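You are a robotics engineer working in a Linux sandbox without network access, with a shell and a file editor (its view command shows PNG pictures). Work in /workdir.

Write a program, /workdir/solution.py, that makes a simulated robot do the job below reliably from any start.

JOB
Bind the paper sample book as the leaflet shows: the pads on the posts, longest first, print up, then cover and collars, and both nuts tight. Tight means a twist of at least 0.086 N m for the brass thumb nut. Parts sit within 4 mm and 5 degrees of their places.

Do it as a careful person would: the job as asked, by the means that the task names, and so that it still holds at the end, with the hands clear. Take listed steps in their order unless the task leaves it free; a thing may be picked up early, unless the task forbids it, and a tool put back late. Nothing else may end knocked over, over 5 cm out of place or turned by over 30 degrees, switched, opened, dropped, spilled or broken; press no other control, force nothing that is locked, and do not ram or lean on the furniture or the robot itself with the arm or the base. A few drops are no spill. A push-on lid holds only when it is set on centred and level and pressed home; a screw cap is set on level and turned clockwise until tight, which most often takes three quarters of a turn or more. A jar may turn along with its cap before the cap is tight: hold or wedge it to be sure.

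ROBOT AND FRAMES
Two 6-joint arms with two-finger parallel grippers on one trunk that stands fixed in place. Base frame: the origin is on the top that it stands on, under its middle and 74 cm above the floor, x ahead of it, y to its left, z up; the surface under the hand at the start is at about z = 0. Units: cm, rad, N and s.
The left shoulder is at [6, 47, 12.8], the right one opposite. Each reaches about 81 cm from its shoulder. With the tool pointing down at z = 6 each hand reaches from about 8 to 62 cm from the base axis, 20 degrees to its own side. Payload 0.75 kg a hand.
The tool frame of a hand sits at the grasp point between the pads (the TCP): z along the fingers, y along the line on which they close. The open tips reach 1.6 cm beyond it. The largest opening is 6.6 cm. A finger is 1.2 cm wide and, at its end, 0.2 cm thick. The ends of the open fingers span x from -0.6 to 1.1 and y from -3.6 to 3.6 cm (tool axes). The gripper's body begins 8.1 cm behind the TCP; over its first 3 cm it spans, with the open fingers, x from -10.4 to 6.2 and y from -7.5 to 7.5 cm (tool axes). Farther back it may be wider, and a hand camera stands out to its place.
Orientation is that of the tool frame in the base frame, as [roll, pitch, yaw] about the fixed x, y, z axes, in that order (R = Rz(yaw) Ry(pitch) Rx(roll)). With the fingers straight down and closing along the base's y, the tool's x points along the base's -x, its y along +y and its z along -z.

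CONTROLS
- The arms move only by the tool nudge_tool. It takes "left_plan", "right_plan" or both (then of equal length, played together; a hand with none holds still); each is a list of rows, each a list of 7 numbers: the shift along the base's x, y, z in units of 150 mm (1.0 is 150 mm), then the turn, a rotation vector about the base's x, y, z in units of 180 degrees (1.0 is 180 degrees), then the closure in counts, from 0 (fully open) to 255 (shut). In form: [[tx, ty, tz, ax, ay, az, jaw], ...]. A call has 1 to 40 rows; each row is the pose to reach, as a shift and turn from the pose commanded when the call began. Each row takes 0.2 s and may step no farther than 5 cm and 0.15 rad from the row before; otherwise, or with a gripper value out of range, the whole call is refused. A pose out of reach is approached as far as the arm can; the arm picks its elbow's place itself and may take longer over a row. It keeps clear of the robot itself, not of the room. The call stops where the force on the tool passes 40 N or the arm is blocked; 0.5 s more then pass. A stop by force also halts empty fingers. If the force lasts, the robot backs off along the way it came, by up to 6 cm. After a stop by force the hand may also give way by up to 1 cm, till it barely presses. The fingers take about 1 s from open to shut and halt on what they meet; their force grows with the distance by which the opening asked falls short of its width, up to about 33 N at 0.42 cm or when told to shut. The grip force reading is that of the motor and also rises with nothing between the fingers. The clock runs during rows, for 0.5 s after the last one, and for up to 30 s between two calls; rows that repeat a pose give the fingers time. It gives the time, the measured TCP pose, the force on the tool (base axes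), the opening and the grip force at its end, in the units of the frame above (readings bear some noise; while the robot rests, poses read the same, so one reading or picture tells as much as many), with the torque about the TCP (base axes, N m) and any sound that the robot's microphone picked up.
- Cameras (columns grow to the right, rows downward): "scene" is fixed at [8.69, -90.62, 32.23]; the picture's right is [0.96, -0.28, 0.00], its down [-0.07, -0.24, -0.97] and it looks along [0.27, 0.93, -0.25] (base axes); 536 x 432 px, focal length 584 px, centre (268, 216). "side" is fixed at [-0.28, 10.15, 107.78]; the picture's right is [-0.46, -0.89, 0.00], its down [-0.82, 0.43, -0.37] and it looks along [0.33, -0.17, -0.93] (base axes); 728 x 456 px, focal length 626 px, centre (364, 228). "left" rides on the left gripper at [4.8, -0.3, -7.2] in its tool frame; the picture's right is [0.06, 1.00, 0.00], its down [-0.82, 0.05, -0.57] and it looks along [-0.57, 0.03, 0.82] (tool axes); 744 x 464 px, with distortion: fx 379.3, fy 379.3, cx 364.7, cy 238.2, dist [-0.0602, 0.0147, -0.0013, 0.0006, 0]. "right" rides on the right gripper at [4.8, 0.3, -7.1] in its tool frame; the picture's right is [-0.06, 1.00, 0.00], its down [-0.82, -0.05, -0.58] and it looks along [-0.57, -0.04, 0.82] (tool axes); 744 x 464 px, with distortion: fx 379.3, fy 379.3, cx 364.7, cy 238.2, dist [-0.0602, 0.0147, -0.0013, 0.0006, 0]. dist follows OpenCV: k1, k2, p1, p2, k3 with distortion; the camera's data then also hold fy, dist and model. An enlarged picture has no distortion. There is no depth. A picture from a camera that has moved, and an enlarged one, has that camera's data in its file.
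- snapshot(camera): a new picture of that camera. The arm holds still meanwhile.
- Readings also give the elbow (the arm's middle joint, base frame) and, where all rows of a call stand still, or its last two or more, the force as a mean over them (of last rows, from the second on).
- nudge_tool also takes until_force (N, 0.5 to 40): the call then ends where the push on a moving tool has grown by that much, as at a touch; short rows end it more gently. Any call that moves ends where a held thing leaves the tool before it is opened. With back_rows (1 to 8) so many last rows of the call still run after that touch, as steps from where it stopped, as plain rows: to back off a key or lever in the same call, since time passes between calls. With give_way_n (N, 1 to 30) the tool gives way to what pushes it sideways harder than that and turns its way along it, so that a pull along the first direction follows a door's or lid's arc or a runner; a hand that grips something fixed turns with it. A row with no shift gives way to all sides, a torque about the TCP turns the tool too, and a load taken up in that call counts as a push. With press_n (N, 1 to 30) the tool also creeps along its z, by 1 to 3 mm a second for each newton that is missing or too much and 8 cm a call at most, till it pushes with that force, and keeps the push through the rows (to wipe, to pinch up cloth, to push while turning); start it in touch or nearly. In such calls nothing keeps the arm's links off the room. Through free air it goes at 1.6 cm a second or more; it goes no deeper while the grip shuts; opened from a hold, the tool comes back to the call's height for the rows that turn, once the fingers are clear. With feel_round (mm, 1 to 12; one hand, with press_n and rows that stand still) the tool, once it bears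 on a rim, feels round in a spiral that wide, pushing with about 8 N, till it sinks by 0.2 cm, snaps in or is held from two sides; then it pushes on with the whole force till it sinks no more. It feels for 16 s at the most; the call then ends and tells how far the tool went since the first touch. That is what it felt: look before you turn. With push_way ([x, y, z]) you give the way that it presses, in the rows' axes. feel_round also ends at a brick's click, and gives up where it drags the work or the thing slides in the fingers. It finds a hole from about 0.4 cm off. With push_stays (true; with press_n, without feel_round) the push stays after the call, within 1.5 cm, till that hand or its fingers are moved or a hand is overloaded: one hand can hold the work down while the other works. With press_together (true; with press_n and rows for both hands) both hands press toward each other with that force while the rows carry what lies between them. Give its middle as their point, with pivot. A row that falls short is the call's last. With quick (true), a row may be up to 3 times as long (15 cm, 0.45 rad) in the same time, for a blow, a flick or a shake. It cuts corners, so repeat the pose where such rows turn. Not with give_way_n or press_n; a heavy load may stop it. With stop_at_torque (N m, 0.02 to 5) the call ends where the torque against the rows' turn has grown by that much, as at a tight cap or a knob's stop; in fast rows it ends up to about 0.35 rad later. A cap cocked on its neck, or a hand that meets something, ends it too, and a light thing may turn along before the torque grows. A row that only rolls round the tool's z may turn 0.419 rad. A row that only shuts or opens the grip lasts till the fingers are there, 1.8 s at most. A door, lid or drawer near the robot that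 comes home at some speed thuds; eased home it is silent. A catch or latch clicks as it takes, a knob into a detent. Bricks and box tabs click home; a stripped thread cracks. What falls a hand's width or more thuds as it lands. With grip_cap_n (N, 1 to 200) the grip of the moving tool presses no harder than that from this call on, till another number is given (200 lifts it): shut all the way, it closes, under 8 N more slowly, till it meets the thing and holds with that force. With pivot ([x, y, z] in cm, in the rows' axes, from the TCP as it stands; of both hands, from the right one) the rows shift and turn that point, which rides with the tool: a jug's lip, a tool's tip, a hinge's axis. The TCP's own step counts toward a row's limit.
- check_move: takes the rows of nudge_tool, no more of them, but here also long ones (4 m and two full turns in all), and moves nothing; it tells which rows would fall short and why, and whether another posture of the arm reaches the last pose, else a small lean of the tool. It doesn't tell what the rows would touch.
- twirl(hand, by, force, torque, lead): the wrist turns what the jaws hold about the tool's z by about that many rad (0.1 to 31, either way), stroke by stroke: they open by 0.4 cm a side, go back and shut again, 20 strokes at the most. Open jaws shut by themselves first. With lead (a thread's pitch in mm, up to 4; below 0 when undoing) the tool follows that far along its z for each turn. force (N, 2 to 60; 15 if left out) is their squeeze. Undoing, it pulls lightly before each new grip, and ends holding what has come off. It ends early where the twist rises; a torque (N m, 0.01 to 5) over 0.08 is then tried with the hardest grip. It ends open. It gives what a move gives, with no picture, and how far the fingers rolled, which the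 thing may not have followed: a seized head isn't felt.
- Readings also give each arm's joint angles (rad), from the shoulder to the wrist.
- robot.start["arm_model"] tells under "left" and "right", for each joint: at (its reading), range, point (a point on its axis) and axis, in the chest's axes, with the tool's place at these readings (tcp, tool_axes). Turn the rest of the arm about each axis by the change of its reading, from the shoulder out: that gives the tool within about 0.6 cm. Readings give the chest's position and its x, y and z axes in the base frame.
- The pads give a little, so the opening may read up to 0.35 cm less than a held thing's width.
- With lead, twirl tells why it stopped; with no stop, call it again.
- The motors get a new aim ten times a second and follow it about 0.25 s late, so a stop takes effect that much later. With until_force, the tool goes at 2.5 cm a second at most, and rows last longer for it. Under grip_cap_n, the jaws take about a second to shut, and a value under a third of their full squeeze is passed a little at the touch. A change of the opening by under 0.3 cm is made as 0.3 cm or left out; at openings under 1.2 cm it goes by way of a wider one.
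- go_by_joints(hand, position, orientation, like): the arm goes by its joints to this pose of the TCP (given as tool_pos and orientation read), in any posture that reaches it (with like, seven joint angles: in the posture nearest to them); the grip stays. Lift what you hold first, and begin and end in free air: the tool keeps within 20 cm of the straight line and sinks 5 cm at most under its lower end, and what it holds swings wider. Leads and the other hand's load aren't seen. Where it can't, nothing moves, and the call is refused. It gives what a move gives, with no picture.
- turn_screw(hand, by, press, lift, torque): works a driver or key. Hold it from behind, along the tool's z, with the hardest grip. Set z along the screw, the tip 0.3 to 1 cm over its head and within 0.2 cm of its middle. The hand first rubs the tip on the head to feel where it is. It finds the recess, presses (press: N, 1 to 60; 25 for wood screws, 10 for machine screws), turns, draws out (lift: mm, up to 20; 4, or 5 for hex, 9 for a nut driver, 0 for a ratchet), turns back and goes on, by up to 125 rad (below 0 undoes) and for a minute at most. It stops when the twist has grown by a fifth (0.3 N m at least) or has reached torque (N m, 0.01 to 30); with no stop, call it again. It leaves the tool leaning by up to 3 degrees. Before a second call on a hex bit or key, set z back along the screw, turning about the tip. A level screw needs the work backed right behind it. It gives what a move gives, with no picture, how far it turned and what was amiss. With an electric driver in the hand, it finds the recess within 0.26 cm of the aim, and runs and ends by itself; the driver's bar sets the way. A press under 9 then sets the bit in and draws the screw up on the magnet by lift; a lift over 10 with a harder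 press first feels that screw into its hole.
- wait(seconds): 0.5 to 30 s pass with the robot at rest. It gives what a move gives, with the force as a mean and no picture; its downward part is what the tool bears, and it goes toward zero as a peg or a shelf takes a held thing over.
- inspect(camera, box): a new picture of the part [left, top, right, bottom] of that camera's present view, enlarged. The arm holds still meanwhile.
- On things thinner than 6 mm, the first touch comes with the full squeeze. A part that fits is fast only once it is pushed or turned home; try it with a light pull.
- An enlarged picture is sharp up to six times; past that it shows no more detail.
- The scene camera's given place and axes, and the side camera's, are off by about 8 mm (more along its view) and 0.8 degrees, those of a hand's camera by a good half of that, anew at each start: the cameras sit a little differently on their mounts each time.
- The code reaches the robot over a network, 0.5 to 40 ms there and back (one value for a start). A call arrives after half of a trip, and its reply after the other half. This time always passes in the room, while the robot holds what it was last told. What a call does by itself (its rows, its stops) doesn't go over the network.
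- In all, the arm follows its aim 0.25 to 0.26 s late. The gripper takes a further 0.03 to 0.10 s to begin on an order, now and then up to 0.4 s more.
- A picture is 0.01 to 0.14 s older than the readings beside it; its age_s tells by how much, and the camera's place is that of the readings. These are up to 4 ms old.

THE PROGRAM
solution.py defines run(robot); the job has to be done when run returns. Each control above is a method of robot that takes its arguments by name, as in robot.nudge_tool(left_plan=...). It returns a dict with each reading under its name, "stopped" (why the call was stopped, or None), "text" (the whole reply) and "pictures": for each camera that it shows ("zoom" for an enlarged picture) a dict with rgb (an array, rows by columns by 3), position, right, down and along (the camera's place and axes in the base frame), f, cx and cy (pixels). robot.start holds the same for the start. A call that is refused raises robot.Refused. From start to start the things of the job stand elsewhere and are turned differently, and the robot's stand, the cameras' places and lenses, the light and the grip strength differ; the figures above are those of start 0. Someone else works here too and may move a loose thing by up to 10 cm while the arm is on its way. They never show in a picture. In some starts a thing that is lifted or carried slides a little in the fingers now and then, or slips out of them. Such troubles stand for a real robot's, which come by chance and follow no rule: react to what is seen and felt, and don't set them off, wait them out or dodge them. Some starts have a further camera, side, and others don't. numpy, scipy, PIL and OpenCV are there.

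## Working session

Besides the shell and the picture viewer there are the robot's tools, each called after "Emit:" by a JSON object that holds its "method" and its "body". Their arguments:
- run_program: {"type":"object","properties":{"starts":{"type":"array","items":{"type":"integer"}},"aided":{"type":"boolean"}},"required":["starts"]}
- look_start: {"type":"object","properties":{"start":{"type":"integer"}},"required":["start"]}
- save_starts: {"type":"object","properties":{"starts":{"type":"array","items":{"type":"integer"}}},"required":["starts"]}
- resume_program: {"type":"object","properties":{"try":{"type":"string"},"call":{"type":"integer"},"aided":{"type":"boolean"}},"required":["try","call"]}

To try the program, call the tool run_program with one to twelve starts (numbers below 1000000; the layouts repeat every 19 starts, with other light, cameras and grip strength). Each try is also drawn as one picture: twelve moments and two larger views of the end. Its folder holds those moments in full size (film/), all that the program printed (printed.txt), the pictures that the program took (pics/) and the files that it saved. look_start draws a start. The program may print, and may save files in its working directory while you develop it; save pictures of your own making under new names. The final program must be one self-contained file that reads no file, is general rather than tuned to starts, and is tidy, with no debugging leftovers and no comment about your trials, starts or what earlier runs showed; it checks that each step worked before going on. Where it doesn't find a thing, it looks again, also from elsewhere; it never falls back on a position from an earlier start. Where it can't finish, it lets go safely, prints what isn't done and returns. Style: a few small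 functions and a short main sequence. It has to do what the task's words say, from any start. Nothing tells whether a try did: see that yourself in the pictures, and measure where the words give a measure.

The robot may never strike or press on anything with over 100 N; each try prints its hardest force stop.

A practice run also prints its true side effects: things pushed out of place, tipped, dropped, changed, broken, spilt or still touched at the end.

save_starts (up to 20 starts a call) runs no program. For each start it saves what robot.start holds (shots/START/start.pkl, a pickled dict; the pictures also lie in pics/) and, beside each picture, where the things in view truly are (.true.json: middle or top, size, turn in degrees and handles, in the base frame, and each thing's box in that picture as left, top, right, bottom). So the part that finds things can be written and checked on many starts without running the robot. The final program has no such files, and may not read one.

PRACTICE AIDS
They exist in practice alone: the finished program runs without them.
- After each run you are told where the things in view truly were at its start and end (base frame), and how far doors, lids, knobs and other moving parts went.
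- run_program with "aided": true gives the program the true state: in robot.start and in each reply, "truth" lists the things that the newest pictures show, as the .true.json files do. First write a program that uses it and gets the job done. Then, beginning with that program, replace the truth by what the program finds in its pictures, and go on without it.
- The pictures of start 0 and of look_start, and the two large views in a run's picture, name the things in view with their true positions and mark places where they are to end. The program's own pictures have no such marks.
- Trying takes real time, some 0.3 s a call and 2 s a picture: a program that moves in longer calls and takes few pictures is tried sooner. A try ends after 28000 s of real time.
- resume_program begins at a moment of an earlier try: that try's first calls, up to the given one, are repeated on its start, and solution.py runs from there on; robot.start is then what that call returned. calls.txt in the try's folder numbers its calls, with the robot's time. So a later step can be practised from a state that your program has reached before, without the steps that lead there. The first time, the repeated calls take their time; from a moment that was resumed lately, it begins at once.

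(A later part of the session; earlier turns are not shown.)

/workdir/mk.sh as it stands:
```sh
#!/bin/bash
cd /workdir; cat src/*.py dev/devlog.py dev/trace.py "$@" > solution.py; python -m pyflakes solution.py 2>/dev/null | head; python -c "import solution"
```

```bash
cd /workdir && cat src/c_view.py src/d_things.py
```

```text
# ---------------------------------------------------------------- pictures

TONES = np.array([[1, 0, 1 / 3], [-1, -1, 1 / 3], [0, 1, 1 / 3]], np.float32)


def tones(rgb):
    """Red against green, blue against green, and brightness, all as logarithms."""
    return np.log(np.float32(rgb) + 1) @ TONES


def like(colour, spread=(0.1, 0.1, 0.25)):
    """A test, from 0 to 1, of how near tones are to a colour."""
    return lambda tone: np.exp(-0.5 * (((tone - np.float32(colour)) / np.float32(spread)) ** 2).sum(-1))


def glare(tone):
    """Brass that mirrors a lamp."""
    return ramp(tone[..., 1] + 1.5 * tone[..., 0], -0.04, -0.1)


def brass(tone):
    red, blue, _ = np.moveaxis(tone, -1, 0)
    return np.maximum(ramp(blue, -0.05, -0.3), glare(tone)) * ramp(red, 0.4, 0.25) * ramp(red, -0.3, -0.2)


def warmer(warmth):
    """A test for brass, whatever it mirrors, against a ground of a given warmth."""
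    return lambda tone: np.maximum(ramp(tone[..., 0] - tone[..., 1] - warmth, 0.03, 0.18), glare(tone))


def steel(tone):
    red, blue, bright = np.moveaxis(tone, -1, 0)
    return (ramp(blue - red + 0.4 * np.maximum(bright, 0), 0.08, 0.28) * ramp(bright, -0.6, -0.4)
            * ramp(blue, 0.03, 0.1) * ramp(red, -0.42, -0.32) * ramp(red, 0.08, 0.0))


def dark(tone):
    return ramp(tone[..., 2], -0.3, -0.65)


class View:
    """A picture of a hand's camera without distortion, with tones taken against the table's."""

    def __init__(self, arm, picture):
        self.arm, self.rgb = arm, picture["rgb"]
        self.f, self.centre = picture["f"], np.array([picture["cx"], picture["cy"]]) - 0.5
        self.matrix = np.array([[self.f, 0, self.centre[0]], [0, self.f, self.centre[1]], [0, 0, 1]])
        if "dist" in picture:
            self.rgb = cv2.undistort(self.rgb, self.matrix, np.array(picture["dist"]))
        self.tones = tones(cv2.GaussianBlur(self.rgb, (3, 3), 0))
        self.size = np.array(self.rgb.shape[1::-1])
        self.q = arm.solve(camera_pose(picture) @ inv(arm.mount), arm.q, arm.chain)
        self.opening = arm.opening
        self.place()

    def place(self):
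        """Set the camera where the arm's present calibration puts it."""
        self.tool = self.arm.true(self.q)[0]
        self.camera = self.arm.camera(self.tool)
        self.hidden = np.zeros(self.size[::-1], np.uint8)
        for side in (-1, 1):
            wedge = np.array([(0.9, -0.1, 1.65), (-0.35, -0.1, 1.65), (-1.6, -0.1, -6), (-1.6, 12, -6),
                              (2.0, 3.8, -4.2)]) + (0, self.opening / 2, 0)
            corners = self.pixels(apply(self.tool, wedge * (1, side, 1)))
            cv2.fillPoly(self.hidden, [np.int32(corners)], 1)

    def pixels(self, points):
        local = apply(inv(self.camera), points)
        return local[..., :2] / np.maximum(local[..., 2:], 0.1) * self.f + self.centre

    def ground(self, pixels, height):
        """Where the rays through pixels meet a level plane."""
        flat = (np.asarray(pixels, float) - self.centre) / self.f
        rays = np.concatenate([flat, np.ones_like(flat[..., :1])], -1) @ self.camera[:3, :3].T
        return self.camera[:3, 3] + rays * (height - self.camera[2, 3]) / np.minimum(rays[..., 2:], -0.01)

    def shows(self, pixels, margin=2, fingers=True):
        inside = ((pixels >= margin) & (pixels < self.size - 1 - margin)).all(-1)
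        column, row = np.int32(np.clip(pixels, 0, self.size - 1)).T
        return inside & ~(fingers & (self.hidden[row, column].T > 0))

    def sample(self, pixels):
        grid = np.float32(pixels).reshape(len(pixels), -1, 2)
        colours = cv2.remap(np.float32(self.rgb), grid, None, cv2.INTER_LINEAR, borderMode=cv2.BORDER_REPLICATE)
        return colours.reshape(*pixels.shape[:-1], 3)

    def tone(self, rgb=None):
        return (self.tones if rgb is None else tones(rgb)) - self.arm.table

    def colour(self, points):
        return np.median(self.tone(self.sample(self.pixels(points)[None]))[0], 0)

    def edges(self, points, tangents, inside, reach):
        """Search across an outline for the places where a colour ends."""
        pixels = self.pixels(points)
        along = self.pixels(points + 0.01 * tangents) - pixels
        along /= norm(along, axis=1)[:, None]
        across = along[:, ::-1] * (-1, 1)
        steps = np.arange(-reach - 2, reach + 2.1, 0.5)
        grid = pixels[:, None] + steps[:, None] * across[:, None]
        colours = self.sample(grid[:, :, None] + np.array([-1, 0, 1])[:, None] * along[:, None, None]).mean(2)
        member = inside(self.tone(colours))
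        slope = cv2.GaussianBlur(norm(colours[:, 5:-3] - colours[:, 3:-5], axis=2), (5, 1), 1.0)
        score = np.sqrt(slope) * np.maximum(member[:, :-8] - member[:, 8:], 0)
        rows, best = np.arange(len(points))[:, None], score.argmax(1)[:, None]
        near = np.clip(best + np.arange(-3, 4), 0, slope.shape[1] - 1)
        weights = np.maximum(slope[rows, near] - 0.6 * slope[rows, near].max(1)[:, None], 0) + 1e-6
        offsets = (weights * steps[4:-4][near]).sum(1) / weights.sum(1)
        return pixels + offsets[:, None] * across, across, score.max(1) > 0.5


def line(start, end, count):
    """Outline points with their tangents. Seen from the camera, the inside is on the left."""
    start, end = np.array(start, float), np.array(end, float)
    points = start + (np.arange(count)[:, None] + 0.5) / count * (end - start)
    return np.stack([points, np.tile((end - start) / norm(end - start), (count, 1))], 1)


def arc(centre, radius, first, last, count):
    angles = first + (np.arange(count) + 0.5) / count * (last - first)
    out = np.c_[np.cos(angles), np.sin(angles), 0 * angles]
    return np.stack([centre + radius * out, np.cross((0, 0, np.sign(last - first)), out)], 1)


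def turned(profile):
    """Points on a body that is round about z, from its radii and heights."""
    return np.vstack([arc((0, 0, z), radius, 0, 2 * np.pi, 60)[:, 0] for radius, z in profile])


def rectangle(back, front, half, long=24, short=12):
    corners = [(back, -half, 0), (front, -half, 0), (front, half, 0), (back, half, 0), (back, -half, 0)]
    return np.vstack([line(a, b, n) for a, b, n in zip(corners, corners[1:], (long, short) * 2)])


def silhouette(eye, points, count=60):
    """The outline of the hull of points near the origin, as an eye sees it."""
    back = eye / norm(eye)
    right = np.cross((0.6, 0.8, 0), back)
    flat = points @ np.array([right, np.cross(back, right)]).T / ((eye - points) @ back)[:, None]
    hull = cv2.convexHull(np.float32(1000 * flat), returnPoints=False)[:, 0]
    hull = np.r_[hull, hull[0]]
    way = np.r_[0, np.cumsum(norm(np.diff(flat[hull], axis=0), axis=1))]
    index, part = np.divmod(np.interp((np.arange(count) + 0.5) / count * way[-1], way, np.arange(len(way))), 1)
    start, end = points[hull[np.int32(index)]], points[hull[np.int32(index) + 1]]
    return np.stack([start + part[:, None] * (end - start), (end - start) / norm(end - start, axis=1)[:, None]], 1)


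class Fit:
    """The pose at which a thing's outlines lie on a picture's edges.

    parts(eye) lists outlines and the colour test of their inside, for a camera at eye in the
    thing's frame. spread is the doubt in the guess, shifts then turns, in base axes.
    """

    def __init__(self, view, parts, guess, spread, reach=(10, 6, 3, 2), fingers=True):
        self.view, self.pose = view, guess
        prior = np.diag(np.array(spread, float) ** -2)
        for width in reach:
            found = []
            for outline, inside in parts(apply(inv(self.pose), view.camera[:3, 3])):
                points, tangents = apply(self.pose, outline[:, 0]), outline[:, 1] @ self.pose[:3, :3].T
                shown = view.shows(view.pixels(points), 3, fingers)
                found.append((outline[:, 0], shown, *view.edges(points, tangents, inside, width)))
            local, shown, pixels, across, sharp = (np.concatenate(column) for column in zip(*found))
            for scale in width * np.array([0.7, 0.5, 0.3, 0.25]):
                points = apply(self.pose, local)
                miss = ((view.pixels(points) - pixels) * across).sum(1)
                slopes = np.stack([((view.pixels(points + 1e-3 * axis) - pixels) * across).sum(1) - miss
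                                   for axis in np.eye(3)], 1) * 1e3
                slopes = np.hstack([slopes, np.cross(points - self.pose[:3, 3], slopes)])
                weighted = slopes.T * (shown & sharp) / (1 + (miss / scale) ** 2) ** 2
                self.information = weighted @ slopes
                pull = weighted @ miss + prior @ gap(guess, self.pose)
                self.pose = moved(self.pose, -np.linalg.solve(self.information + prior, pull))
        self.relative = inv(view.camera) @ self.pose
        self.points, self.miss = local, miss
        self.shown, self.hits = shown, shown & sharp & (abs(miss) < 1.2 * max(1, view.f / 800))
        self.share = self.hits.sum() / max(shown.sum(), 1)


# ---------------------------------------------------------------- the things of the job

# name: length, thickness and tone, in the leaflet's order
SHEETS = {"black pad": (20.0, 0.6, (-0.20, 0.31, -0.68)), "purple pad": (18.5, 0.6, (0.20, 0.70, -0.22)),
          "blue pad": (17.0, 0.6, (-0.51, 0.60, -0.22)), "teal pad": (15.5, 0.6, (-0.87, 0.18, -0.19)),
          "green pad": (14.0, 0.6, (-0.62, -0.22, -0.23)), "yellow pad": (12.5, 0.6, (0.03, -0.53, 0.07)),
          "orange pad": (11.0, 0.6, (0.35, -0.29, -0.09)), "red pad": (9.5, 0.6, (0.67, 0.20, -0.24)),
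          "pink pad": (8.0, 0.6, (0.16, 0.24, 0.17)), "cover": (6.5, 0.5, (0.25, 0.01, -0.41))}
STACK = np.cumsum([sheet[1] for sheet in SHEETS.values()])
HALF_WIDTH, HOLE_END, HOLE_RADIUS, POST_Y = 2.8, 1.19, 0.32, 1.8
BOARD_TOP, POST_HEIGHT = 1.0, 7.3
PLATE = (-22.56, 3.43, 4.99)
REST_TOP = 1.4
HOLES, NEAR_END = slice(24), slice(48, 60)          # among a sheet's outline points


def finger_parts(opening):
    corners = np.array([(-0.47, 0, 0.5), (-0.3, 0, 1.6), (0.77, 0, 1.6), (0.96, 0.68, 0.4)]) + (0, opening / 2, 0)
    sides = (corners[::-1], corners * (1, -1, 1))
    outline = np.vstack([line(side[k], side[k + 1], 16)[2:-2] for side in sides for k in range(3)])
    return lambda eye: [(outline, dark)]


def sheet_parts(name, inside):
    """The holes and the rim. The far end is left out where its face blurs it."""
    tail = HOLE_END - SHEETS[name][0]
    holes = [arc((0, side * POST_Y, 0), HOLE_RADIUS, 2 * np.pi, 0, 12) for side in (-1, 1)]
    outline = np.vstack([*holes, rectangle(tail, HOLE_END, HALF_WIDTH)])
    return lambda eye: [(outline[:-12] if eye[0] < tail and norm(eye) < 22 else outline, inside)]


def post_outline(eye, y, length):
    """The sides and the tapered tip of so much of a post's upper end."""
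    top = np.array([0, y, POST_HEIGHT])
    outline = silhouette(eye - top, turned([(0.15, 0), (0.247, -0.16), (0.247, -length)]), 44)
    return outline[outline[:, 0, 2] > 0.01 - length] + [top, (0, 0, 0)]


def board_parts(eye):
    return [(rectangle(*PLATE), steel)] + [(post_outline(eye, y, 6.5), brass) for y in (-POST_Y, POST_Y)]


def calibrate_lens(arm, views):
    """Learn how the camera sits on its mount from the fingertips' outline."""
    arm.table = np.median(np.vstack([tones(view.rgb[5:150:3, ::3]).reshape(-1, 3) for view in views]), 0)
    fits = [Fit(view, finger_parts(view.opening), view.tool, [0.5] * 3 + [0.008] * 3, (40, 25, 10, 5, 3, 2), False)
            for view in views]
    best = max(fits, key=lambda fit: fit.share)
    arm.lens = inv(best.pose) @ best.view.tool @ arm.lens
    for view in views:
        view.place()
    return best.share > 0.85


def blobs(mask, smallest):
    mask = cv2.morphologyEx(np.uint8(mask), cv2.MORPH_OPEN, np.ones((3, 3), np.uint8))
    outlines = cv2.findContours(mask, cv2.RETR_EXTERNAL, cv2.CHAIN_APPROX_NONE)[0]
    return [outline[:, 0] for outline in outlines if cv2.contourArea(outline) >= smallest]


def box(points, yaw):
    """The level frame, length and width of the least box round points, facing roughly along yaw."""
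    middle, (length, width), angle = cv2.minAreaRect(np.float32(points[:, :2]))
    angle = np.radians(angle)
    if width > length:
        length, width, angle = width, length, angle + np.pi / 2
    return level(*middle, points[0, 2], angle + np.pi * (np.cos(angle - yaw) < 0)), length, width


def colour_within(view, outline):
    mask = cv2.fillPoly(np.zeros_like(view.hidden), [outline], 1)
    return np.median(view.tone(view.rgb[mask > 0]), 0)


def find_sheet(view, name, yaw=0.0, top=REST_TOP + 0.6, lean=0.05):
    """The best fit of a pad or the cover in a picture. Its holes are expected along yaw."""
    length, _, colour = SHEETS[name]
    fits = []
    for outline in blobs((like(colour, (0.06, 0.08, 0.2))(view.tone()) > 0.15) & (view.hidden == 0), 150):
        frame, long, wide = box(view.ground(outline, top), yaw)
        parts = sheet_parts(name, like(colour_within(view, outline), (0.08, 0.08, 0.15)))
        for quarter, along, across in ((0, long, wide), (2, long, wide), (1, wide, long), (3, wide, long)):
            if 0.55 * length < along < 1.2 * length + 1 and 4.3 < across < 7.5 and frame[0, 3] < 60:
                guess = frame @ level(0, 0, 0, quarter * np.pi / 2) @ pose((along / 2 - HOLE_END, 0, 0))
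                fit = Fit(view, parts, guess, [2, 2, 2, lean, lean, 0.1])
                if fit.share > 0.55 and fit.hits[HOLES].sum() > 7 and fit.hits.sum() > 45:
                    fits.append((fit.hits.sum() + 5 * np.cos(heading(fit.pose) - yaw), fit))
    return max(fits, key=lambda entry: entry[0])[1] if fits else None


def find_board(view):
    """The best fit of the plate that holds the back board with its posts."""
    fits = []
    for outline in blobs((steel(view.tone()) > 0.5) & (view.hidden == 0), 1000):
        frame, long, wide = box(view.ground(outline, BOARD_TOP), 0)
        if 17 < long < 29 and 8 < wide < 12.5:
            for end in (long / 2 - PLATE[1], -long / 2 - PLATE[0]):
                fit = Fit(view, board_parts, frame @ pose((end, 0, 0)), [2, 2, 2, 0.05, 0.05, 0.1], (16, 12, 8, 5, 3, 2))
                if fit.share > 0.6 and fit.hits[72:].sum() > 20 and fit.hits[:72].sum() > 35:
                    fits.append(fit)
    return max(fits, key=lambda fit: fit.hits.sum()) if fits else None


def calibrate_joints(arms, marks):
    """Adjust the arms' errors till all fits of a thing agree and show it level at its height.

    marks lists name, height and fit. Returns each thing's pose.
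    """
    places = {name: np.array([*fit.pose[:2, 3], heading(fit.pose)]) for name, _, fit in marks}
    doubt = np.r_[np.tile([0.01, 0.015, 0.015, 0.06, 0.03, 0.08, 0.01, 0.01, 0.008, 0.008, 0.008], len(arms)),
                  np.full(3 * len(places), 100)]
    for patience in (1e5, 1e3, 100, 30, 10, 10, 10):
        normal = np.diag(doubt ** -2)
        pull = normal @ np.concatenate([arm.errors for arm in arms] + [np.zeros(3 * len(places))])
        for name, height, fit in marks:
            arm, (x, y, yaw) = fit.view.arm, places[name]
            tool, joints = arm.true(fit.view.q)
            seen = arm.camera(tool) @ fit.relative
            lens = np.vstack([np.cross(tool[:3, :3].T, -TIP * tool[:3, 2]).T, tool[:3, :3]])
            twists = np.hstack([joints, joints[:, 1:3] * joints[2, 1:3] / 50, lens])
            twists[:3] += np.cross(twists[3:].T, seen[:3, 3] - tool[:3, 3]).T
            slopes = np.zeros((6, len(doubt)))
            slopes[:, 11 * arms.index(arm):][:, :11] = twists
            slopes[[0, 1, 5], 11 * len(arms) + 3 * list(places).index(name) + np.arange(3)] = -1
            miss = gap(level(x, y, height, yaw), seen)
            weight = inv(inv(fit.information + 1e-3 * np.eye(6)) + np.diag([0.03] * 3 + [0.002] * 3) ** 2)
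            weight /= 1 + miss @ weight @ miss / patience
            normal += slopes.T @ weight @ slopes
            pull += slopes.T @ weight @ miss
        step = -np.linalg.solve(normal, pull)
        for arm, part in zip(arms, step[:11 * len(arms)].reshape(-1, 11)):
            arm.errors += part
        for place, part in zip(places.values(), step[11 * len(arms):].reshape(-1, 3)):
            place += part
    return {name: level(*places[name][:2], height, places[name][2]) for name, height, _ in marks}
```

```bash
cd /workdir && cat src/e_survey.py src/f_parts.py
```

```text
# ---------------------------------------------------------------- the table

CELL = 0.25
GRID = np.dstack(np.meshgrid(np.arange(-10, 75, CELL), np.arange(-75, 75, CELL), indexing="ij"))
TURNS = np.radians(np.arange(-180, 180, 15))


def mosaic(views, height, measure=lambda tone: tone):
    """What pictures show at each cell of a level plane, 0 where none does. Near ones count most, burnt-out ones least."""
    points = np.dstack([GRID, np.full(GRID.shape[:2], height)])
    total, weights = 0, 1e-9
    for view in views:
        pixels = view.pixels(points)
        colours, nearness = view.sample(pixels), 30 / norm(points - view.camera[:3, 3], axis=2)
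        weight = np.atleast_3d(view.shows(pixels, 6) * nearness ** 8 * np.where(colours.max(2) > 250, 1e-3, 1))
        total, weights = total + weight * np.atleast_3d(measure(view.tone(colours))), weights + weight
    return np.squeeze(total / weights)


def cells(points):
    index = np.int32(np.round((points[..., :2] - GRID[0, 0]) / CELL))
    return tuple(np.moveaxis(np.clip(index, 0, np.array(GRID.shape[:2]) - 1), -1, 0))


def hand_points(opening):
    """Points on the fingers and on the underside of the gripper and its camera, in the tool's frame."""
    fingers = [(x * (1 + 0.15 * up) + 0.2, side * (opening / 2 + out * (0.25 + 0.62 * up)), TIP - up)
               for x in (-0.6, 0.6) for side in (-1, 1) for out in (0, 1) for up in (0, 0.6, 1.2, 2.4, 4, 6)]
    body = [(x, y, -8.1) for x in np.linspace(-10.4, 6.2, 9) for y in np.linspace(-7.5, 7.5, 8)]
    return np.array(fingers + body + [(x, y, -6.5) for x in (4, 6) for y in (-2.5, 0, 2.5)])


class Table:
    """Where the table is taken up, and how high."""

    def __init__(self, views, board, bases):
        red, blue, _ = np.moveaxis(cv2.GaussianBlur(mosaic(views, 0.3), (0, 0), 1), -1, 0)
        self.taken = (red - blue > 0.09) | (red - blue < -0.13) | (abs(red + 0.4 * blue) > 0.06) | (red == 0)
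        solid = cv2.morphologyEx(np.uint8(self.taken & (GRID[..., 0] > 50)), cv2.MORPH_CLOSE, np.ones((5, 5)))
        behind = np.maximum.accumulate(cv2.morphologyEx(solid, cv2.MORPH_OPEN, np.ones((36, 36))), 0)
        self.tall = 3.0 * behind + 1.75 * CELL * np.cumsum(behind, 0)
        for centre, radius, height in [((0, 0), 5, 5), ((0, 0), 3, 20)] + [(base[:2], 7.5, 20) for base in bases]:
            self.tall[norm(GRID - centre, axis=2) < radius] = height
        x, y = np.moveaxis((GRID - board[:2, 3]) @ board[:2, :2], -1, 0)
        for length, top in [(0, 0)] + list(zip([sheet[0] for sheet in SHEETS.values()], STACK)):
            self.tall[(x > HOLE_END - length) & (x < HOLE_END) & (abs(y) < HALF_WIDTH)] = BOARD_TOP + top
        self.tall[(abs(x) < HOLE_END) & (abs(y) < HALF_WIDTH)] = BOARD_TOP + POST_HEIGHT + 0.5
        self.taken |= (self.tall > 0) | (GRID[..., 0] < 0)
        self.tall = cv2.dilate(self.tall, np.ones((7, 7)))

    def room(self, ignore=None):
        """How far each cell is from the nearest thing, but for a small one at a given place."""
        free = ~self.taken if ignore is None else ~self.taken | (norm(GRID - ignore[:2, 3], axis=2) < 1.35)
        return CELL * cv2.distanceTransform(np.uint8(free), cv2.DIST_L2, 5)

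    def risk(self, tools, opening, room):
        """How near poses of the hand come to things. Infinite where they meet a tall one."""
        points = spread(tools, hand_points(opening))
        index, z = cells(points), points[..., 2]
        crowded = (ramp(room[index], 1.0, 0) * ramp(z, 2.6, 1.4)).sum(-1) / 8
        return np.where(((self.tall[index] > 0) & (self.tall[index] + 0.5 > z)).any(-1), np.inf, crowded)

    def clear_height(self, tools, points):
        """The height at which the tool, with these points on it, passes over everything on its way."""
        places = spread(tools, points)
        return (np.maximum(self.tall[cells(places)], 2.2) + 1.6 - places[..., 2] + tools[:, 2:3, 3]).max()


# ---------------------------------------------------------------- survey

# where the left hand's camera looks from: x, y, z, yaw and tilt in degrees
LOOKOUTS = [(29, 47, 37, 0, -14), (28, 24, 40, 0, 6), (30, 24, 40, 0, -22), (19, 26, 39, 0, -24), (18, 36, 31, 20, 0),
            (20, 8, 30, -30, -5), (16, 22, 32, -80, -8)]


def lookout(arm, x, y, z, yaw, tilt):
    side = np.sign(arm.points[0, 1])
    arm.move(level(x, side * y, z, np.radians(side * yaw)) @ pointing(np.radians(tilt)) @ pose(-arm.mount[:3, 3]))
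    return arm.look()


def park(arm):
    home = level(27, 0.85 * arm.points[0, 1], 25) @ pointing()
    if arm.tool[2, 3] < 12:
        arm.move(raised(arm.tool, 13 - arm.tool[2, 3]))
    if norm(gap(arm.tool, home)) > 3:
        arm.move(home)


def look_round(arms, shift=0):
    views = []
    for arm in arms:
        park(arm)
    for arm in arms:
        views += [lookout(arm, *place + shift * np.array([-1, 2, -2, 6, 0])) for place in LOOKOUTS]
        park(arm)
    return views


def sightings(views):
    marks = []
    for view in views:
        marks += [(name, REST_TOP + SHEETS[name][1], find_sheet(view, name)) for name in SHEETS]
        marks.append(("board", BOARD_TOP, find_board(view)))
    return [mark for mark in marks if mark[2] and mark[2].share > 0.7]


def survey(arms):
    """Look over the table and calibrate both arms on what lies there. Returns places and pictures."""
    views = look_round(arms)
    for arm in arms:
        calibrate_lens(arm, [view for view in views if view.arm is arm])
    for _ in range(2):
        places = calibrate_joints(arms, sightings(views))
        for view in views:
            view.place()
    return places, views


# ---------------------------------------------------------------- the parts

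TILTS = np.radians([0, 12, 24, -12, -24])


def pinch(tilt, depth):
    """A grasp about the origin in which the lowest corner of the fingertips is so far below it."""
    across = max(1.2 * np.sin(tilt), 0)
    corner = max((0.95 - across) * np.sin(tilt), -0.4 * np.sin(tilt))
    return pose((0, 0, corner - depth)) @ pointing(tilt) @ pose((-across, 0, -TIP))


def search_widths(view, guess, widths):
    """Widths in cm as pixels at a thing's distance."""
    return np.int32(np.maximum(view.f / norm(guess[:3, 3] - view.camera[:3, 3]) * np.array(widths), 3))


def locate(part, view, guess, held=False):
    """The fit of a part at a guess, or else the best one near it."""
    fits = []
    for x, y in [(0, 0), (1, 0), (-1, 0), (0, 1), (0, -1), (1, 1), (1, -1), (-1, 1), (-1, -1)]:
        fit = part.fit(view, pose(np.array([x, y, 0]) * (0.35 if part.is_round else 1)) @ guess, held)
        if fit and fit.share > 0.75:
            return fit
        fits += [fit] if fit else []
    return max(fits, key=lambda fit: fit.share, default=None)


class Sheet:
    """A pad or the cover. It is gripped by its long edges, just behind the holes."""

    width, jaw, zoom, entry, upright, is_round = 2 * HALF_WIDTH, OPEN, 1, 0.35, True, False

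    def __init__(self, name, place):
        self.name, self.place, self.seat = name, place, None
        self.length, self.foot, self.colour = SHEETS[name]
        self.points = np.array([(x, y, -self.foot) for x in HOLE_END - np.linspace(0, self.length, 13)
                                for y in (-HALF_WIDTH, 0, HALF_WIDTH)])

    def alike(self, frames):
        return np.array(frames)

    def ways(self):
        """The tool's pose on the part as it is taken and as it is left, and whether that suits the posts."""
        grasps = [pose((-2, 0, 0)) @ pinch(tilt, self.foot + 0.05) for tilt in TILTS]
        return [(grasp, grasp, True) for grasp in grasps]

    def stand_off(self, eye):
        """How far off its way onto the posts it lets an eye, given in its frame, see their tips."""
        return np.array([-HOLE_END - 3 * (HOLE_END - eye[0]) / eye[2], 0, 0.8])

    def find(self, bench):
        fits = [fit for fit in (find_sheet(view, self.name) for view in bench.views) if fit]
        return max(fits, key=lambda fit: fit.hits.sum() * fit.share).pose if fits else None

    def fit(self, view, guess, held=False):
        colour = view.colour(apply(guess, [(x, y, 0) for x in np.linspace(-2, 0.5, 6) for y in np.linspace(-1, 1, 6)]))
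        fit = Fit(view, sheet_parts(self.name, like(colour, (0.1, 0.1, 0.2))), guess, [1, 1, 1, 0.04, 0.08, 0.1],
                  search_widths(view, guess, [0.8, 0.4, 0.2, 0.1, 0.05, 0]), not held)
        pinned = fit.hits[NEAR_END].sum() + fit.hits[HOLES].sum() > 12
        middle = view.tone(view.sample(view.pixels(apply(fit.pose, self.points[4:-3:3] * (1, 1, 0)))[None]))
        known = held or like(self.colour, (0.09, 0.1, 0.5))(middle).max() > 0.1
        return fit if known and pinned and fit.share > 0.6 else None

    def examine(self, view):
        return locate(self, view, self.place) or find_sheet(view, self.name, heading(self.place))


class Round:
    """A collar or a nut. Its frame is level and lies at its middle."""

    width, jaw, zoom, upright, is_round = 1.5, 150, 3, True, True

    def __init__(self):
        self.place = self.seat = None
        self.points = arc((0, 0, -self.foot), 0.75, 0, 2 * np.pi, 8)[:, 0]

    def alike(self, frames):
        return np.array([frame @ level(0, 0, 0, yaw) for frame in frames for yaw in TURNS])

    def stand_off(self, eye):
        return np.array([1, 0, 1.8])

    @classmethod
    def peaks(cls, views):
        """Score, x and y of the spots of this part's metal that stand by themselves, the best first."""
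        x, y = CELL * np.mgrid[-8:9, -8:9]
        masks = [np.hypot(x, y) < 0.7] + [(abs(np.hypot(x, y) - cls.halo) < 0.25) & (np.cos(np.arctan2(y, x) - way) > 0.9)
                                          for way in TURNS[::3]]
        metal = mosaic(views, 1.5 * cls.foot, cls.metal)
        middle, *around = (cv2.filter2D(metal, -1, mask / mask.sum()) for mask in masks)
        score = middle - np.sort(around, 0)[-2]
        tops = (score == cv2.dilate(score, np.ones((7, 7)))) & (score > 0.3) & (abs(GRID[..., 1]) < 66) & (GRID[..., 0] > 0)
        return sorted(np.c_[score[tops], GRID[tops]].tolist(), reverse=True)

    def find(self, bench, least=0):
        leads = bench.leads[type(self)]
        if leads and leads[0][0] > least:
            bench.tried.append(leads.pop(0)[1:])
            return level(*bench.tried[-1], self.foot)

    def fit_outline(self, view, parts, guess, held, yaw=0, fingers=True):
        lean = 0.03 if held else 1e-3
        return Fit(view, parts, guess, [0.5, 0.5, 0.5, lean, lean, yaw + 1e-3],
                   search_widths(view, guess, [0.4, 0.25, 0.15, 0.08, 0.04, 0]), fingers)

    def examine(self, view):
        for _, x, y in self.peaks([view])[:3]:
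            fit = self.examine_at(view, level(x, y, self.foot, heading(self.place)))
            if fit:
                return fit


class Collar(Round):
    name, foot, entry, halo, metal = "collar", 0.3, 0.35, 1.25, staticmethod(steel)

    def ways(self):
        return [(pinch(tilt, self.foot), pinch(tilt, self.foot), True) for tilt in TILTS]

    def fit(self, view, guess, held=False):
        top = (0, 0, self.foot)
        ring = np.vstack([arc(top, 0.75, 0, 2 * np.pi, 48), arc(top, 0.28, 2 * np.pi, 0, 24)])
        inside = like(view.colour(apply(guess, arc(top, 0.5, 0, 2 * np.pi, 24)[:, 0])), (0.05, 0.06, 0.2))
        fit = self.fit_outline(view, lambda eye: [(ring, inside)], guess, held, 0, not held)
        return fit if fit.share > 0.6 - 0.15 * held and fit.hits[:48].sum() > 20 else None

    examine_at = fit


class Nut(Round):
    """Lying on its side, its open end points along its frame's x."""

    name, foot, entry, halo, metal = "nut", 0.6, 0.13, 1.55, staticmethod(brass)
    HULL = turned([(0.685, 0.6), (0.765, 0.52), (0.765, -0.35), (0.715, -0.4), (0.575, -0.6)])
    tipped = 0      # quarter turns from upright

    @property
    def upright(self):
        return self.tipped == 0

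    def ways(self):
        if self.upright:
            return [(pinch(tilt, self.foot), pinch(tilt, self.foot), tilt == 0) for tilt in TILTS]
        forward, back = (pointing(tilt) @ pose((-0.35, 0, 0.3 - TIP)) for tilt in np.radians([40, -30]))
        return [(forward, back, False), (level(0, 0, 0, np.pi) @ back, forward, False)]

    def fit(self, view, guess, held=False):
        points = self.HULL @ turn((0, self.tipped * np.pi / 2, 0))
        around = view.colour(apply(guess, silhouette(apply(inv(guess), view.camera[:3, 3]), 1.4 * points)[:, 0]))
        inside = warmer(max(around[0] - around[1], -0.02))
        fit = self.fit_outline(view, lambda eye: [(silhouette(eye, points), inside)], guess, held, 0.3 * (self.tipped == 1))
        return fit if fit.share > 0.55 else None

    def examine_at(self, view, guess):
        """Tell how the nut lies: by its outline, and by whether its top is smooth or shows the bore."""
        trials = []
        for self.tipped, yaw in [(0, 0)] + [(1, yaw) for yaw in TURNS[::2]]:
            fit = self.fit(view, guess @ level(0, 0, 0, yaw))
            trials += [(fit.share, self.tipped, fit)] if fit and fit.share > 0.8 else []
        _, self.tipped, fit = max(trials, key=lambda trial: trial[0], default=(0, 0, None))
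        if fit and self.upright:
            face = np.dstack([*np.mgrid[-16:17, -16:17] / 40, np.full((33, 33), self.foot)])
            bright = view.tone(view.sample(view.pixels(apply(fit.pose, face))))[..., 2]
            self.tipped = 2 * ((cv2.GaussianBlur(bright, (0, 0), 1) - cv2.GaussianBlur(bright, (0, 0), 3)).std() > 0.013)
        return fit
```

```bash
cd /workdir && cat src/g_plan.py src/h_handle.py src/i_main.py
```

```text
# ---------------------------------------------------------------- planning

class Bench:
    """The arms, and what they have seen of the table."""

    def __init__(self, robot):
        self.arms = [Arm(robot, side) for side in ("left", "right")]
        self.places, views = survey(self.arms)
        self.board, self.rounds = self.places["board"], 0
        self.bare, self.shifts = [-POST_Y, POST_Y], [0, 1.5, -1.5, 0.8]
        self.leads, self.tried = {Collar: [], Nut: []}, []
        for arm in self.arms:
            arm.board = self.board
        self.take(views)

    def take(self, views):
        self.views = views
        self.table = Table(views, self.board, [arm.points[0] for arm in self.arms])
        for kind, old in self.leads.items():
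            new = [[score - 0.25 * sum(dist(place, other) < 1.5 for other in self.tried), *place]
                   for score, *place in kind.peaks(views) if self.table.tall[cells(np.array(place))] == 0]
            old[:] = sorted(new + [lead for lead in old if all(dist(lead[1:], other[1:]) > 1.5 for other in new)], reverse=True)

    def look_again(self):
        """Look over the table anew, each time from other places."""
        self.rounds += 1
        self.take(look_round(self.arms, (0, 1, -1)[self.rounds % 3]))


def effort(table, arm, part, tools, room):
    """The cost of poses of the tool in which a part is taken from the table or left on it."""
    tilt = norm(tools[..., :2, 2], axis=-1)
    return arm.strain(raised(tools, 1.6)) + 2 * tilt + table.risk(tools, part.width + 1.2, room)


def free_spots(table, part):
    """Poses of a part on the bare table, by place and yaw, and how cramped they are."""
    room = table.room()
    places = [level(x, y, part.foot) for x in range(8, 48) for y in range(-36, 37)
              if room[cells(np.array([x, y]))] > 2 and (x + y) % 2 == 0 and (abs(y) < 12 or x % 4 == y % 4 == 0)]
    spots = np.array(places)[:, None] @ np.array([level(0, 0, 0, yaw) for yaw in TURNS])
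    least = room[cells(spread(spots, part.points))].min(-1)
    return spots, np.where(least > 0.8, 2 * ramp(least, 3 + part.is_round, 0.8), np.inf)


def plan(bench, part, seats):
    """Choose an arm, a grasp and where the part goes: to a seat, or else to a spot on its way there.

    Returns the arm, the part's frame, the grasps for taking and leaving it, the target and whether that is a seat.
    """
    table, ways = bench.table, [(arm, *way) for arm in bench.arms for way in part.ways()]
    sources = np.array([part.place]) if getattr(part, "tipped", 0) == 1 else part.alike([part.place])
    targets = bench.board @ part.alike(seats)
    room = table.room(part.place)
    taking = np.array([effort(table, arm, part, sources @ first, room) for arm, first, _, _ in ways])
    over = raised(targets, POST_HEIGHT + BOARD_TOP + part.foot + 0.4 - targets[0, 2, 3])
    leaving = np.array([arm.strain(over @ last) + heading(targets) ** 2 + (0 if suits else np.inf)
                        for arm, _, last, suits in ways])
    direct = np.isfinite(taking.min(1) + leaving.min(1)).any()
    if not direct:
        targets, cramped = free_spots(table, part)
        there = np.array([effort(table, arm, part, targets @ last, table.room()) for arm, _, last, _ in ways])
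        if part.upright:
            onward = (there + leaving.min(1)[:, None, None]).min(0)
            onward = onward.min(1, keepdims=True) if part.is_round else onward
        else:
            onward = np.roll(there, len(TURNS) // 2, 2)
        leaving, targets = (there + onward + cramped).reshape(len(ways), -1), targets.reshape(-1, 4, 4)
    total = taking.min(1) + leaving.min(1)
    best = total.argmin()
    part.place = None
    check(np.isfinite(total[best]), "no hand can get at it")
    arm, first, last, _ = ways[best]
    return arm, sources[taking[best].argmin()], first, last, targets[leaving[best].argmin()], direct


# ---------------------------------------------------------------- handling

STROKE, TIGHT = 2.7, 0.13


def travel(bench, arm, goal, load=np.zeros((0, 3))):
    """Go to a pose, high enough for the hand and the points of its load to pass over everything."""
    for other in bench.arms:
        if other is not arm:
            park(other)
    points, end = np.vstack([hand_points(arm.opening), load]), arm.posture(goal)
    needs = {bow: bench.table.clear_height(np.array([arm.true(q)[0] for q in arm.course(end, 16, bow)]), points)
             for bow in (0, 8, -8)}
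    bow = min(needs, key=lambda bow: max(needs[bow], 14))
    height = min(needs[bow], 20)
    if arm.tool[2, 3] < height - 0.5:
        arm.move(raised(arm.tool, height - arm.tool[2, 3]))
    arm.move(raised(goal, max(height - goal[2, 3], 0)), bow=bow)
    if goal[2, 3] < height:
        arm.move(goal)


def carry(bench, arm, part, place):
    travel(bench, arm, place @ inv(arm.held), apply(arm.held, part.points))


def measure_hold(arm, part, view=None):
    """See how the part sits in the fingers now, if a picture tells."""
    check(arm.opening > part.width - 0.35, "it has slipped out of the fingers")
    view = view or arm.look(apply(arm.tool, arm.held[:3, 3]), part.zoom)
    fit = locate(part, view, view.tool @ arm.held, True)
    if fit:
        arm.held = inv(view.tool) @ fit.pose
    return fit


def pick(bench, arm, part, source, grasp):
    """Take a part, unless it turns out to lie otherwise than planned for."""
    part.place, upright = source, part.upright
    travel(bench, arm, source @ grasp @ pose((0, 0, -9)))
    arm.grip(part.jaw)
    fit = part.examine(arm.look(source[:3, 3], part.zoom))
    if fit and part.upright == upright and norm(gap(source, fit.pose) * [1, 1, 1, 5, 5, 5]) < 2.5:
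        arm.move(raised(fit.pose @ grasp, 2))
        fit = locate(part, arm.look(fit.pose[:3, 3], part.zoom), fit.pose)
    elif fit:
        part.place = fit.pose
        return False
    part.place = fit and fit.pose
    check(fit, "it is not where it was seen")
    arm.lower(part.place @ grasp)
    arm.grip(SHUT)
    check(abs(arm.opening - part.width) < 0.3, "the fingers missed it")
    arm.held, part.place = inv(arm.tool) @ part.place, None
    arm.held[1, 3] = 0
    arm.move(raised(arm.tool, 4), 1.5)
    measure_hold(arm, part)
    return True


def let_go(arm, part):
    arm.held = None
    arm.grip(part.jaw)
    arm.move(raised(arm.tool, 3), 1.5)


def put_down(bench, arm, part, spot, grasp):
    travel(bench, arm, raised(spot @ grasp, 2), apply(arm.held, part.points))
    check(arm.opening > part.width - 0.35, "it has slipped out of the fingers")
    arm.held, part.place = None, spot
    arm.lower(raised(spot @ grasp, 0.1))
    let_go(arm, part)


def find_posts(view, board, sides):
    """The board's pose, if the tips of these posts are all in sight. One alone tells nothing of its height."""
    doubt = [0.3, 0.3, 0.3, 1e-4, 1e-4, 0.01] if len(sides) > 1 else [0.3, 0.3, 0.02, 1e-4, 1e-4, 1e-4]
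    fit = Fit(view, lambda eye: [(post_outline(eye, y, 0.8), brass) for y in sides], board, doubt, (20, 12, 6, 4, 3))
    return fit.pose if all(fit.hits[fit.points[:, 1] * y > 0].mean() > 0.65 for y in sides) else None


def sight_posts(bench, arm, part, above):
    """Hold the part beside its way onto the posts, and see both in one picture."""
    for _ in range(5):
        aside = part.stand_off(arm.camera(inv(arm.held))[:3, 3]) + (0, bench.shifts[0], 0)
        carry(bench, arm, part, arm.board @ above @ pose(aside))
        view = arm.look(apply(arm.board @ above, 0.6 * aside), 2)
        board = find_posts(view, arm.board, bench.bare)
        if measure_hold(arm, part, view) and board is not None:
            return board
        bench.shifts.append(bench.shifts.pop(0))
    raise Mishap("it cannot be lined up with the posts")


def thread(bench, arm, part, seat):
    """Feed the held part onto the tips of the posts."""
    above = raised(seat, POST_HEIGHT + part.foot + 0.4 - seat[2, 3])
    for _ in range(4):
        arm.board = sight_posts(bench, arm, part, above)
        start = arm.board @ above
        tips, part.seat = start[2, 3] - 0.4, seat
        arm.move(raised(start, 1.2) @ inv(arm.held), 1)
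        arm.move(start @ inv(arm.held), 0.7)
        arm.settle(arm.held, start, 0.04)
        for _ in range(4):
            if (arm.tool @ arm.held)[2, 3] > tips - 2 * part.entry:
                arm.sink(0.5)
        measure_hold(arm, part)
        if (arm.tool @ arm.held)[2, 3] < tips - part.entry:
            return
        bench.shifts.append(bench.shifts.pop(0))
    raise Mishap("it does not go onto the posts")


def leave_on_posts(arm, part):
    """Slide a part down the posts, or start a nut on its thread, and let go."""
    goal, arm.held = raised(arm.board @ part.seat @ inv(arm.held), 0.15), None
    if isinstance(part, Nut):
        arm.roll(-STROKE, stop_at_torque=0.1)
    else:
        arm.press(goal)
    let_go(arm, part)


def drive_home(arm):
    """Turn a nut that has begun to resist on, step by step. Tells whether it is tight."""
    twists = [0, arm.twist()]
    while 0.06 < twists[-1] and np.mean(twists[-2:]) < TIGHT + 0.02 and len(twists) < 8 and arm.q[5] > -2.8:
        twists.append(arm.twist())
    return np.mean(twists[-2:]) > TIGHT


def tighten(arm, nut, place):
    """Turn a nut that stands on its post clockwise, stroke by stroke, till it is tight."""
    arm.move(raised(level(*place[:3, 3]) @ pinch(0, 0.35), 2))
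    for stroke in range(14):
        arm.roll(STROKE)
        arm.reach(level(*place[:3, 3], heading(arm.tool) + np.pi) @ pinch(0, 0.35), 0.2)
        arm.grip(SHUT)
        check(abs(arm.opening - nut.width) < 0.3, "the fingers missed it")
        arm.roll(-STROKE, stop_at_torque=0.1)
        if (arm.reply["stopped"] or stroke > 5) and drive_home(arm):
            return let_go(arm, nut)
        arm.grip(nut.jaw)
        fit = locate(nut, arm.look(place[:3, 3], nut.zoom), place)
        place = raised(place, fit.pose[2, 3] - place[2, 3] if fit else -0.05)
    raise Mishap("it does not get tight")


def square_up(bench):
    """Line the long pads up by closing the fingers on their sides."""
    grasp = pose((-12, 0, 0.2)) @ pinch(0, 0)
    arm = min(bench.arms, key=lambda arm: arm.strain(arm.board @ grasp))
    travel(bench, arm, raised(arm.board @ grasp, 5))
    arm.grip(OPEN)
    arm.reach(raised(arm.board @ grasp, 3.5))
    arm.press(arm.board @ grasp)
    arm.settle(np.eye(4), arm.board @ grasp, 0.08)
    arm.grip(SHUT)
    check(arm.opening < Sheet.width + 0.1, "the pads do not lie flush")
    let_go(arm, Sheet)


# ---------------------------------------------------------------- the job

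def free_hands(bench, part):
    """After a mishap, put down what a hand holds, or else open it."""
    for arm in bench.arms:
        if arm.held is not None and arm.opening > part.width - 0.35:
            grasp, part.seat = inv(arm.held), None
            spots, cramped = free_spots(bench.table, part)
            cost = cramped + effort(bench.table, arm, part, spots @ grasp, bench.table.room())
            put_down(bench, arm, part, spots.reshape(-1, 4, 4)[cost.argmin()], grasp)
        elif arm.jaw == SHUT:
            let_go(arm, part)


def fetch(bench, part, seats):
    """Bring a part from wherever it lies onto the posts, or else a stage nearer to them."""
    if part.place is None and part.is_round:
        part.place = part.find(bench, 0.58)
    if part.place is None:
        bench.look_again()
        part.place = part.find(bench)
    check(part.place is not None, "it is nowhere to be seen")
    arm, source, first, last, target, direct = plan(bench, part, seats)
    if not pick(bench, arm, part, source, first):
        return
    if direct:
        bench.busy = arm
        thread(bench, arm, part, inv(bench.board) @ target)
        leave_on_posts(arm, part)
    else:
        put_down(bench, arm, part, target, last)


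def secure(bench, part):
    """See that a part that was left on the posts is at its seat, and tighten it if it is a nut."""
    arm, seat, is_nut = bench.busy, part.seat, isinstance(part, Nut)
    goal = raised(arm.board @ seat, 0.35 * is_nut)
    travel(bench, arm, raised(goal, 11.5 - goal[2, 3]) @ part.ways()[1][0] @ pose((0, 0, -1)))
    fit = locate(part, arm.look(goal[:3, 3], part.zoom), goal)
    if not fit or norm(gap(goal, fit.pose)[:3] / (0.5, 0.5, 0.8)) > 1:
        part.seat = None
        raise Mishap("it is not at its place")
    if is_nut:
        tighten(arm, part, raised(goal, fit.pose[2, 3] - goal[2, 3]))
        bench.bare = [y for y in bench.bare if y * seat[1, 3] < 0]
    if part.name == "cover":
        square_up(bench)


def install(bench, part, seats):
    """Put a part on one of the seats, trying again after mishaps, and strike that seat off."""
    for _ in range(18):
        try:
            free_hands(bench, part)
            if part.seat is None:
                fetch(bench, part, seats)
            if part.seat is not None:
                secure(bench, part)
                seats.pop(np.argmin([norm((seat - part.seat)[:3, 3]) for seat in seats]))
                return True
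        except (Mishap, bench.arms[0].robot.Refused) as mishap:
            print(f"{part.name}: {mishap}")
    return False


def run(robot):
    bench = Bench(robot)
    jobs = [(Sheet(name, bench.places.get(name)), [pose((0, 0, top))]) for name, top in zip(SHEETS, STACK)]
    for kind, height in ((Collar, 0.3), (Nut, 1.2)):
        seats = [pose((0, y, STACK[-1] + height)) for y in (-POST_Y, POST_Y)]
        jobs += [(kind(), seats), (kind(), seats)]
    while jobs and install(bench, *jobs[0]):
        jobs.pop(0)
    if jobs:
        free_hands(bench, jobs[0][0])
    for arm in bench.arms:
        park(arm)
    print("Not done: " + ", ".join(part.name for part, _ in jobs) if jobs else "The book is bound.")
```

```bash
cd /workdir && ./mk.sh && cat dev/trace.py dev/devlog.py
```

```text
import functools, os
T0=[None]
def fmt(g): return '%s %s'%((g[:3]*10).round(1),np.degrees(g[3:]).round(1))
TRACE=[]
def say(*a):
    TRACE.append('[%d] '%(T0[0].n if T0[0] else 0)+' '.join(str(x) for x in a))
FITS=[]
def dump(name,v,fits):
    FITS.append(dict(n=T0[0].n,name=name,side=v.arm.side,errors=v.arm.errors.copy(),lens=v.arm.lens,table=v.arm.table,guess=[f.guess for f in fits],pose=[f.pose for f in fits]))
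    im=v.rgb[...,::-1].copy()
    for f in fits:
        for p,h,s in zip(v.pixels(apply(f.pose,f.points)),f.hits,f.shown):
            if s: cv2.circle(im,tuple(np.int32(np.clip(p,-999,9999)*16)),18,(0,255,0) if h else (0,0,255),-1,cv2.LINE_AA,4)
    cv2.imwrite('d%04d_%s.jpg'%(T0[0].n,name.replace(' ','')),im)
LAST=[None]
_fit=Fit.__init__
def fit_init(s,view,parts,guess,*a,**k):
    _fit(s,view,parts,guess,*a,**k);s.guess=guess;LAST[0]=s
Fit.__init__=fit_init
def wrap(owner,name,after):
    f=owner[name] if isinstance(owner,dict) else getattr(owner,name)
    @functools.wraps(f)
    def g(*a,**k):
        try: r=f(*a,**k)
        except Mishap as e:
            after(e,*a,**k);raise
        after(r,*a,**k);return r
    if isinstance(owner,dict): owner[name]=g
    else: setattr(owner,name,g)
def fitnote(tag,ok,part_name):
    f=LAST[0];say(' ',tag,'ok' if ok else 'BAD','%.2f'%f.share,fmt(gap(f.guess,f.pose)),'at',f.pose[:3,3].round(2));dump(part_name+'_'+tag,f.view,[f])
def located(r,part,view,guess,held=False):
    if r: LAST[0]=r
    LAST[0].guess=guess;fitnote('held' if held else 'fit',r is not None,part.name)
wrap(globals(),'locate',located)
def ex(r,part,view):
    if r: LAST[0]=r;fitnote('examine%d'%getattr(part,'tipped',0),True,part.name)
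    else: say('  examine none');dump(part.name+'_none',view,[])
wrap(Round,'examine',ex)
G=globals()
wrap(G,'find_posts',lambda r,*a:fitnote('posts',r is not None,'post'))
def planned(r,bench,part,seats):
    if isinstance(r,Mishap): return say('PLAN FAIL',part.name)
    arm,src,f,l,tg,direct=r
    say('PLAN',part.name,arm.side,'from',src[:3,3].round(1),np.degrees(heading(src)).round(),'tilt',np.degrees(np.arccos(-f[2,2])).round(),'to',tg[:3,3].round(1),np.degrees(heading(tg)).round(),direct)
wrap(G,'plan',planned)
wrap(Arm,'settle',lambda r,a,held,goal,w:say('  settle',r,fmt(gap(goal,a.tool@held))))
wrap(Arm,'press',lambda r,a,goal:say('  press',fmt(gap(goal,a.tool)),a.reply[a.side+'_wrist_force']))
wrap(Arm,'sink',lambda r,a,*x,**k:say('  sink',a.tool[:3,3].round(2),a.reply[a.side+'_wrist_force']))
wrap(Arm,'grip',lambda r,a,j:say('  grip',j,a.opening,a.tool[:3,3].round(2)) if j==SHUT else None)
wrap(Arm,'twist',lambda r,a:say('  twist',r if isinstance(r,Mishap) else round(r,3),'q5 %.2f'%a.q[5]))
wrap(Arm,'roll',lambda r,a,x,**k:say('  roll',a.q[5].round(2),a.tool[:3,3].round(2),a.reply[a.side+'_wrist_force'],a.reply[a.side+'_moment'],'STOP'*bool(a.reply['stopped'])))
_survey=survey
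def survey(arms):
    T0[0].note('pic',what='survey');r=_survey(arms)
    T0[0].note('cal',cal=[(a.errors.copy(),a.lens) for a in arms],places=dict(r[0]));T0[0].note('pic',what='work');return r
_fetch=fetch
def fetch(bench,part,seats):
    import sys as _s
    if part.place is None and not globals().get('main') and (SEEN[-1:] and KEPT[0]!=len(SEEN) or getattr(part,'new',True)) and KEPT[1]<7:
        KEPT[0]=len(SEEN);KEPT[1]+=1;keep(T0[0],bench=bench,seats=list(seats),name=part.name)
    part.new=False
    return _fetch(bench,part,seats)
KEPT=[0,0]
MOVES=[]
wrap(Arm,'move',lambda r,a,goal,*x,**k:MOVES.append((T0[0].n,*gap(goal,a.tool),goal[2,3])))
_print=print
SEEN=[]
def print(*a):
    say('PRINT',*a);t=' '.join(a)[:75];SEEN.append(t)
    if SEEN.count(t)<=2: _print('[%d]'%T0[0].n,t)
    if SEEN[-6:]==[t]*6: raise SystemError('stuck')
def keep(robot,**state):
    state['arms']=[{k:v for k,v in a.__dict__.items() if k not in('robot','reply')} for a in state['bench'].arms]
    b=state.pop('bench');state['bench']=dict(board=b.board,places=b.places,rounds=b.rounds,tried=b.tried,leads={k.name:v for k,v in b.leads.items()},shifts=b.shifts,bare=b.bare,table=b.table.__dict__)
    state['views']=[]
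    pickle.dump(state,open('state_%04d.pkl'%robot.n,'wb'));say('STATE',robot.n)
def restore(robot,path):
    st=pickle.load(open(path,'rb'));b=Bench.__new__(Bench);b.__dict__.update(st['bench']);b.table=Table.__new__(Table);b.table.__dict__.update(st['bench']['table'])
    b.arms=[];b.leads={K:b.leads[K.name] for K in (Collar,Nut)}
    for d in st['arms']:
        a=Arm.__new__(Arm);a.__dict__.update(d);a.robot=robot;a.slack=0*a.slack;a.take(robot.start);b.arms.append(a)
    b.views=[]
    for i,d in st['views']:
        v=View.__new__(View);v.__dict__.update(d);v.arm=b.arms[i];v.tones=tones(cv2.GaussianBlur(v.rgb,(3,3),0));b.views.append(v)
    return b,st
_run=globals().get('run')
def run(robot):
    robot=T0[0]=Log(robot)
    try: (globals().get('main') or _run)(robot)
    except SystemError: _print('stuck')
    finally:
        robot.save();np.save('moves.npy',MOVES);pickle.dump(FITS,open('fits.pkl','wb'));open('trace.txt','w').write('\n'.join(TRACE)+'\n')
import pickle, time
class Log:
    """dev wrapper: records calls and replies"""
    def __init__(s, robot):
        s._r=robot; s.log=[]; s.Refused=robot.Refused; s.start=robot.start; s.n=0
        s.log.append(dict(n=0,name='start',args={},rep=s._slim(robot.start)))
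    def _slim(s,q):
        d={k:v for k,v in q.items() if k!='pictures'}
        d['pictures']={c:{k:v for k,v in p.items() if k!='rgb'} for c,p in q.get('pictures',{}).items()}
        return d
    def __getattr__(s,name):
        f=getattr(s._r,name)
        def g(**kw):
            s.n+=1
            q=f(**kw)
            s.log.append(dict(n=s.n,name=name,args=kw,rep=s._slim(q)))
            return q
        return g
    def note(s,tag,**kw):
        s.log.append(dict(n=s.n,name='note',tag=tag,args=kw,rep={}))
    def save(s):
        pickle.dump(s.log,open('log.pkl','wb'))
```

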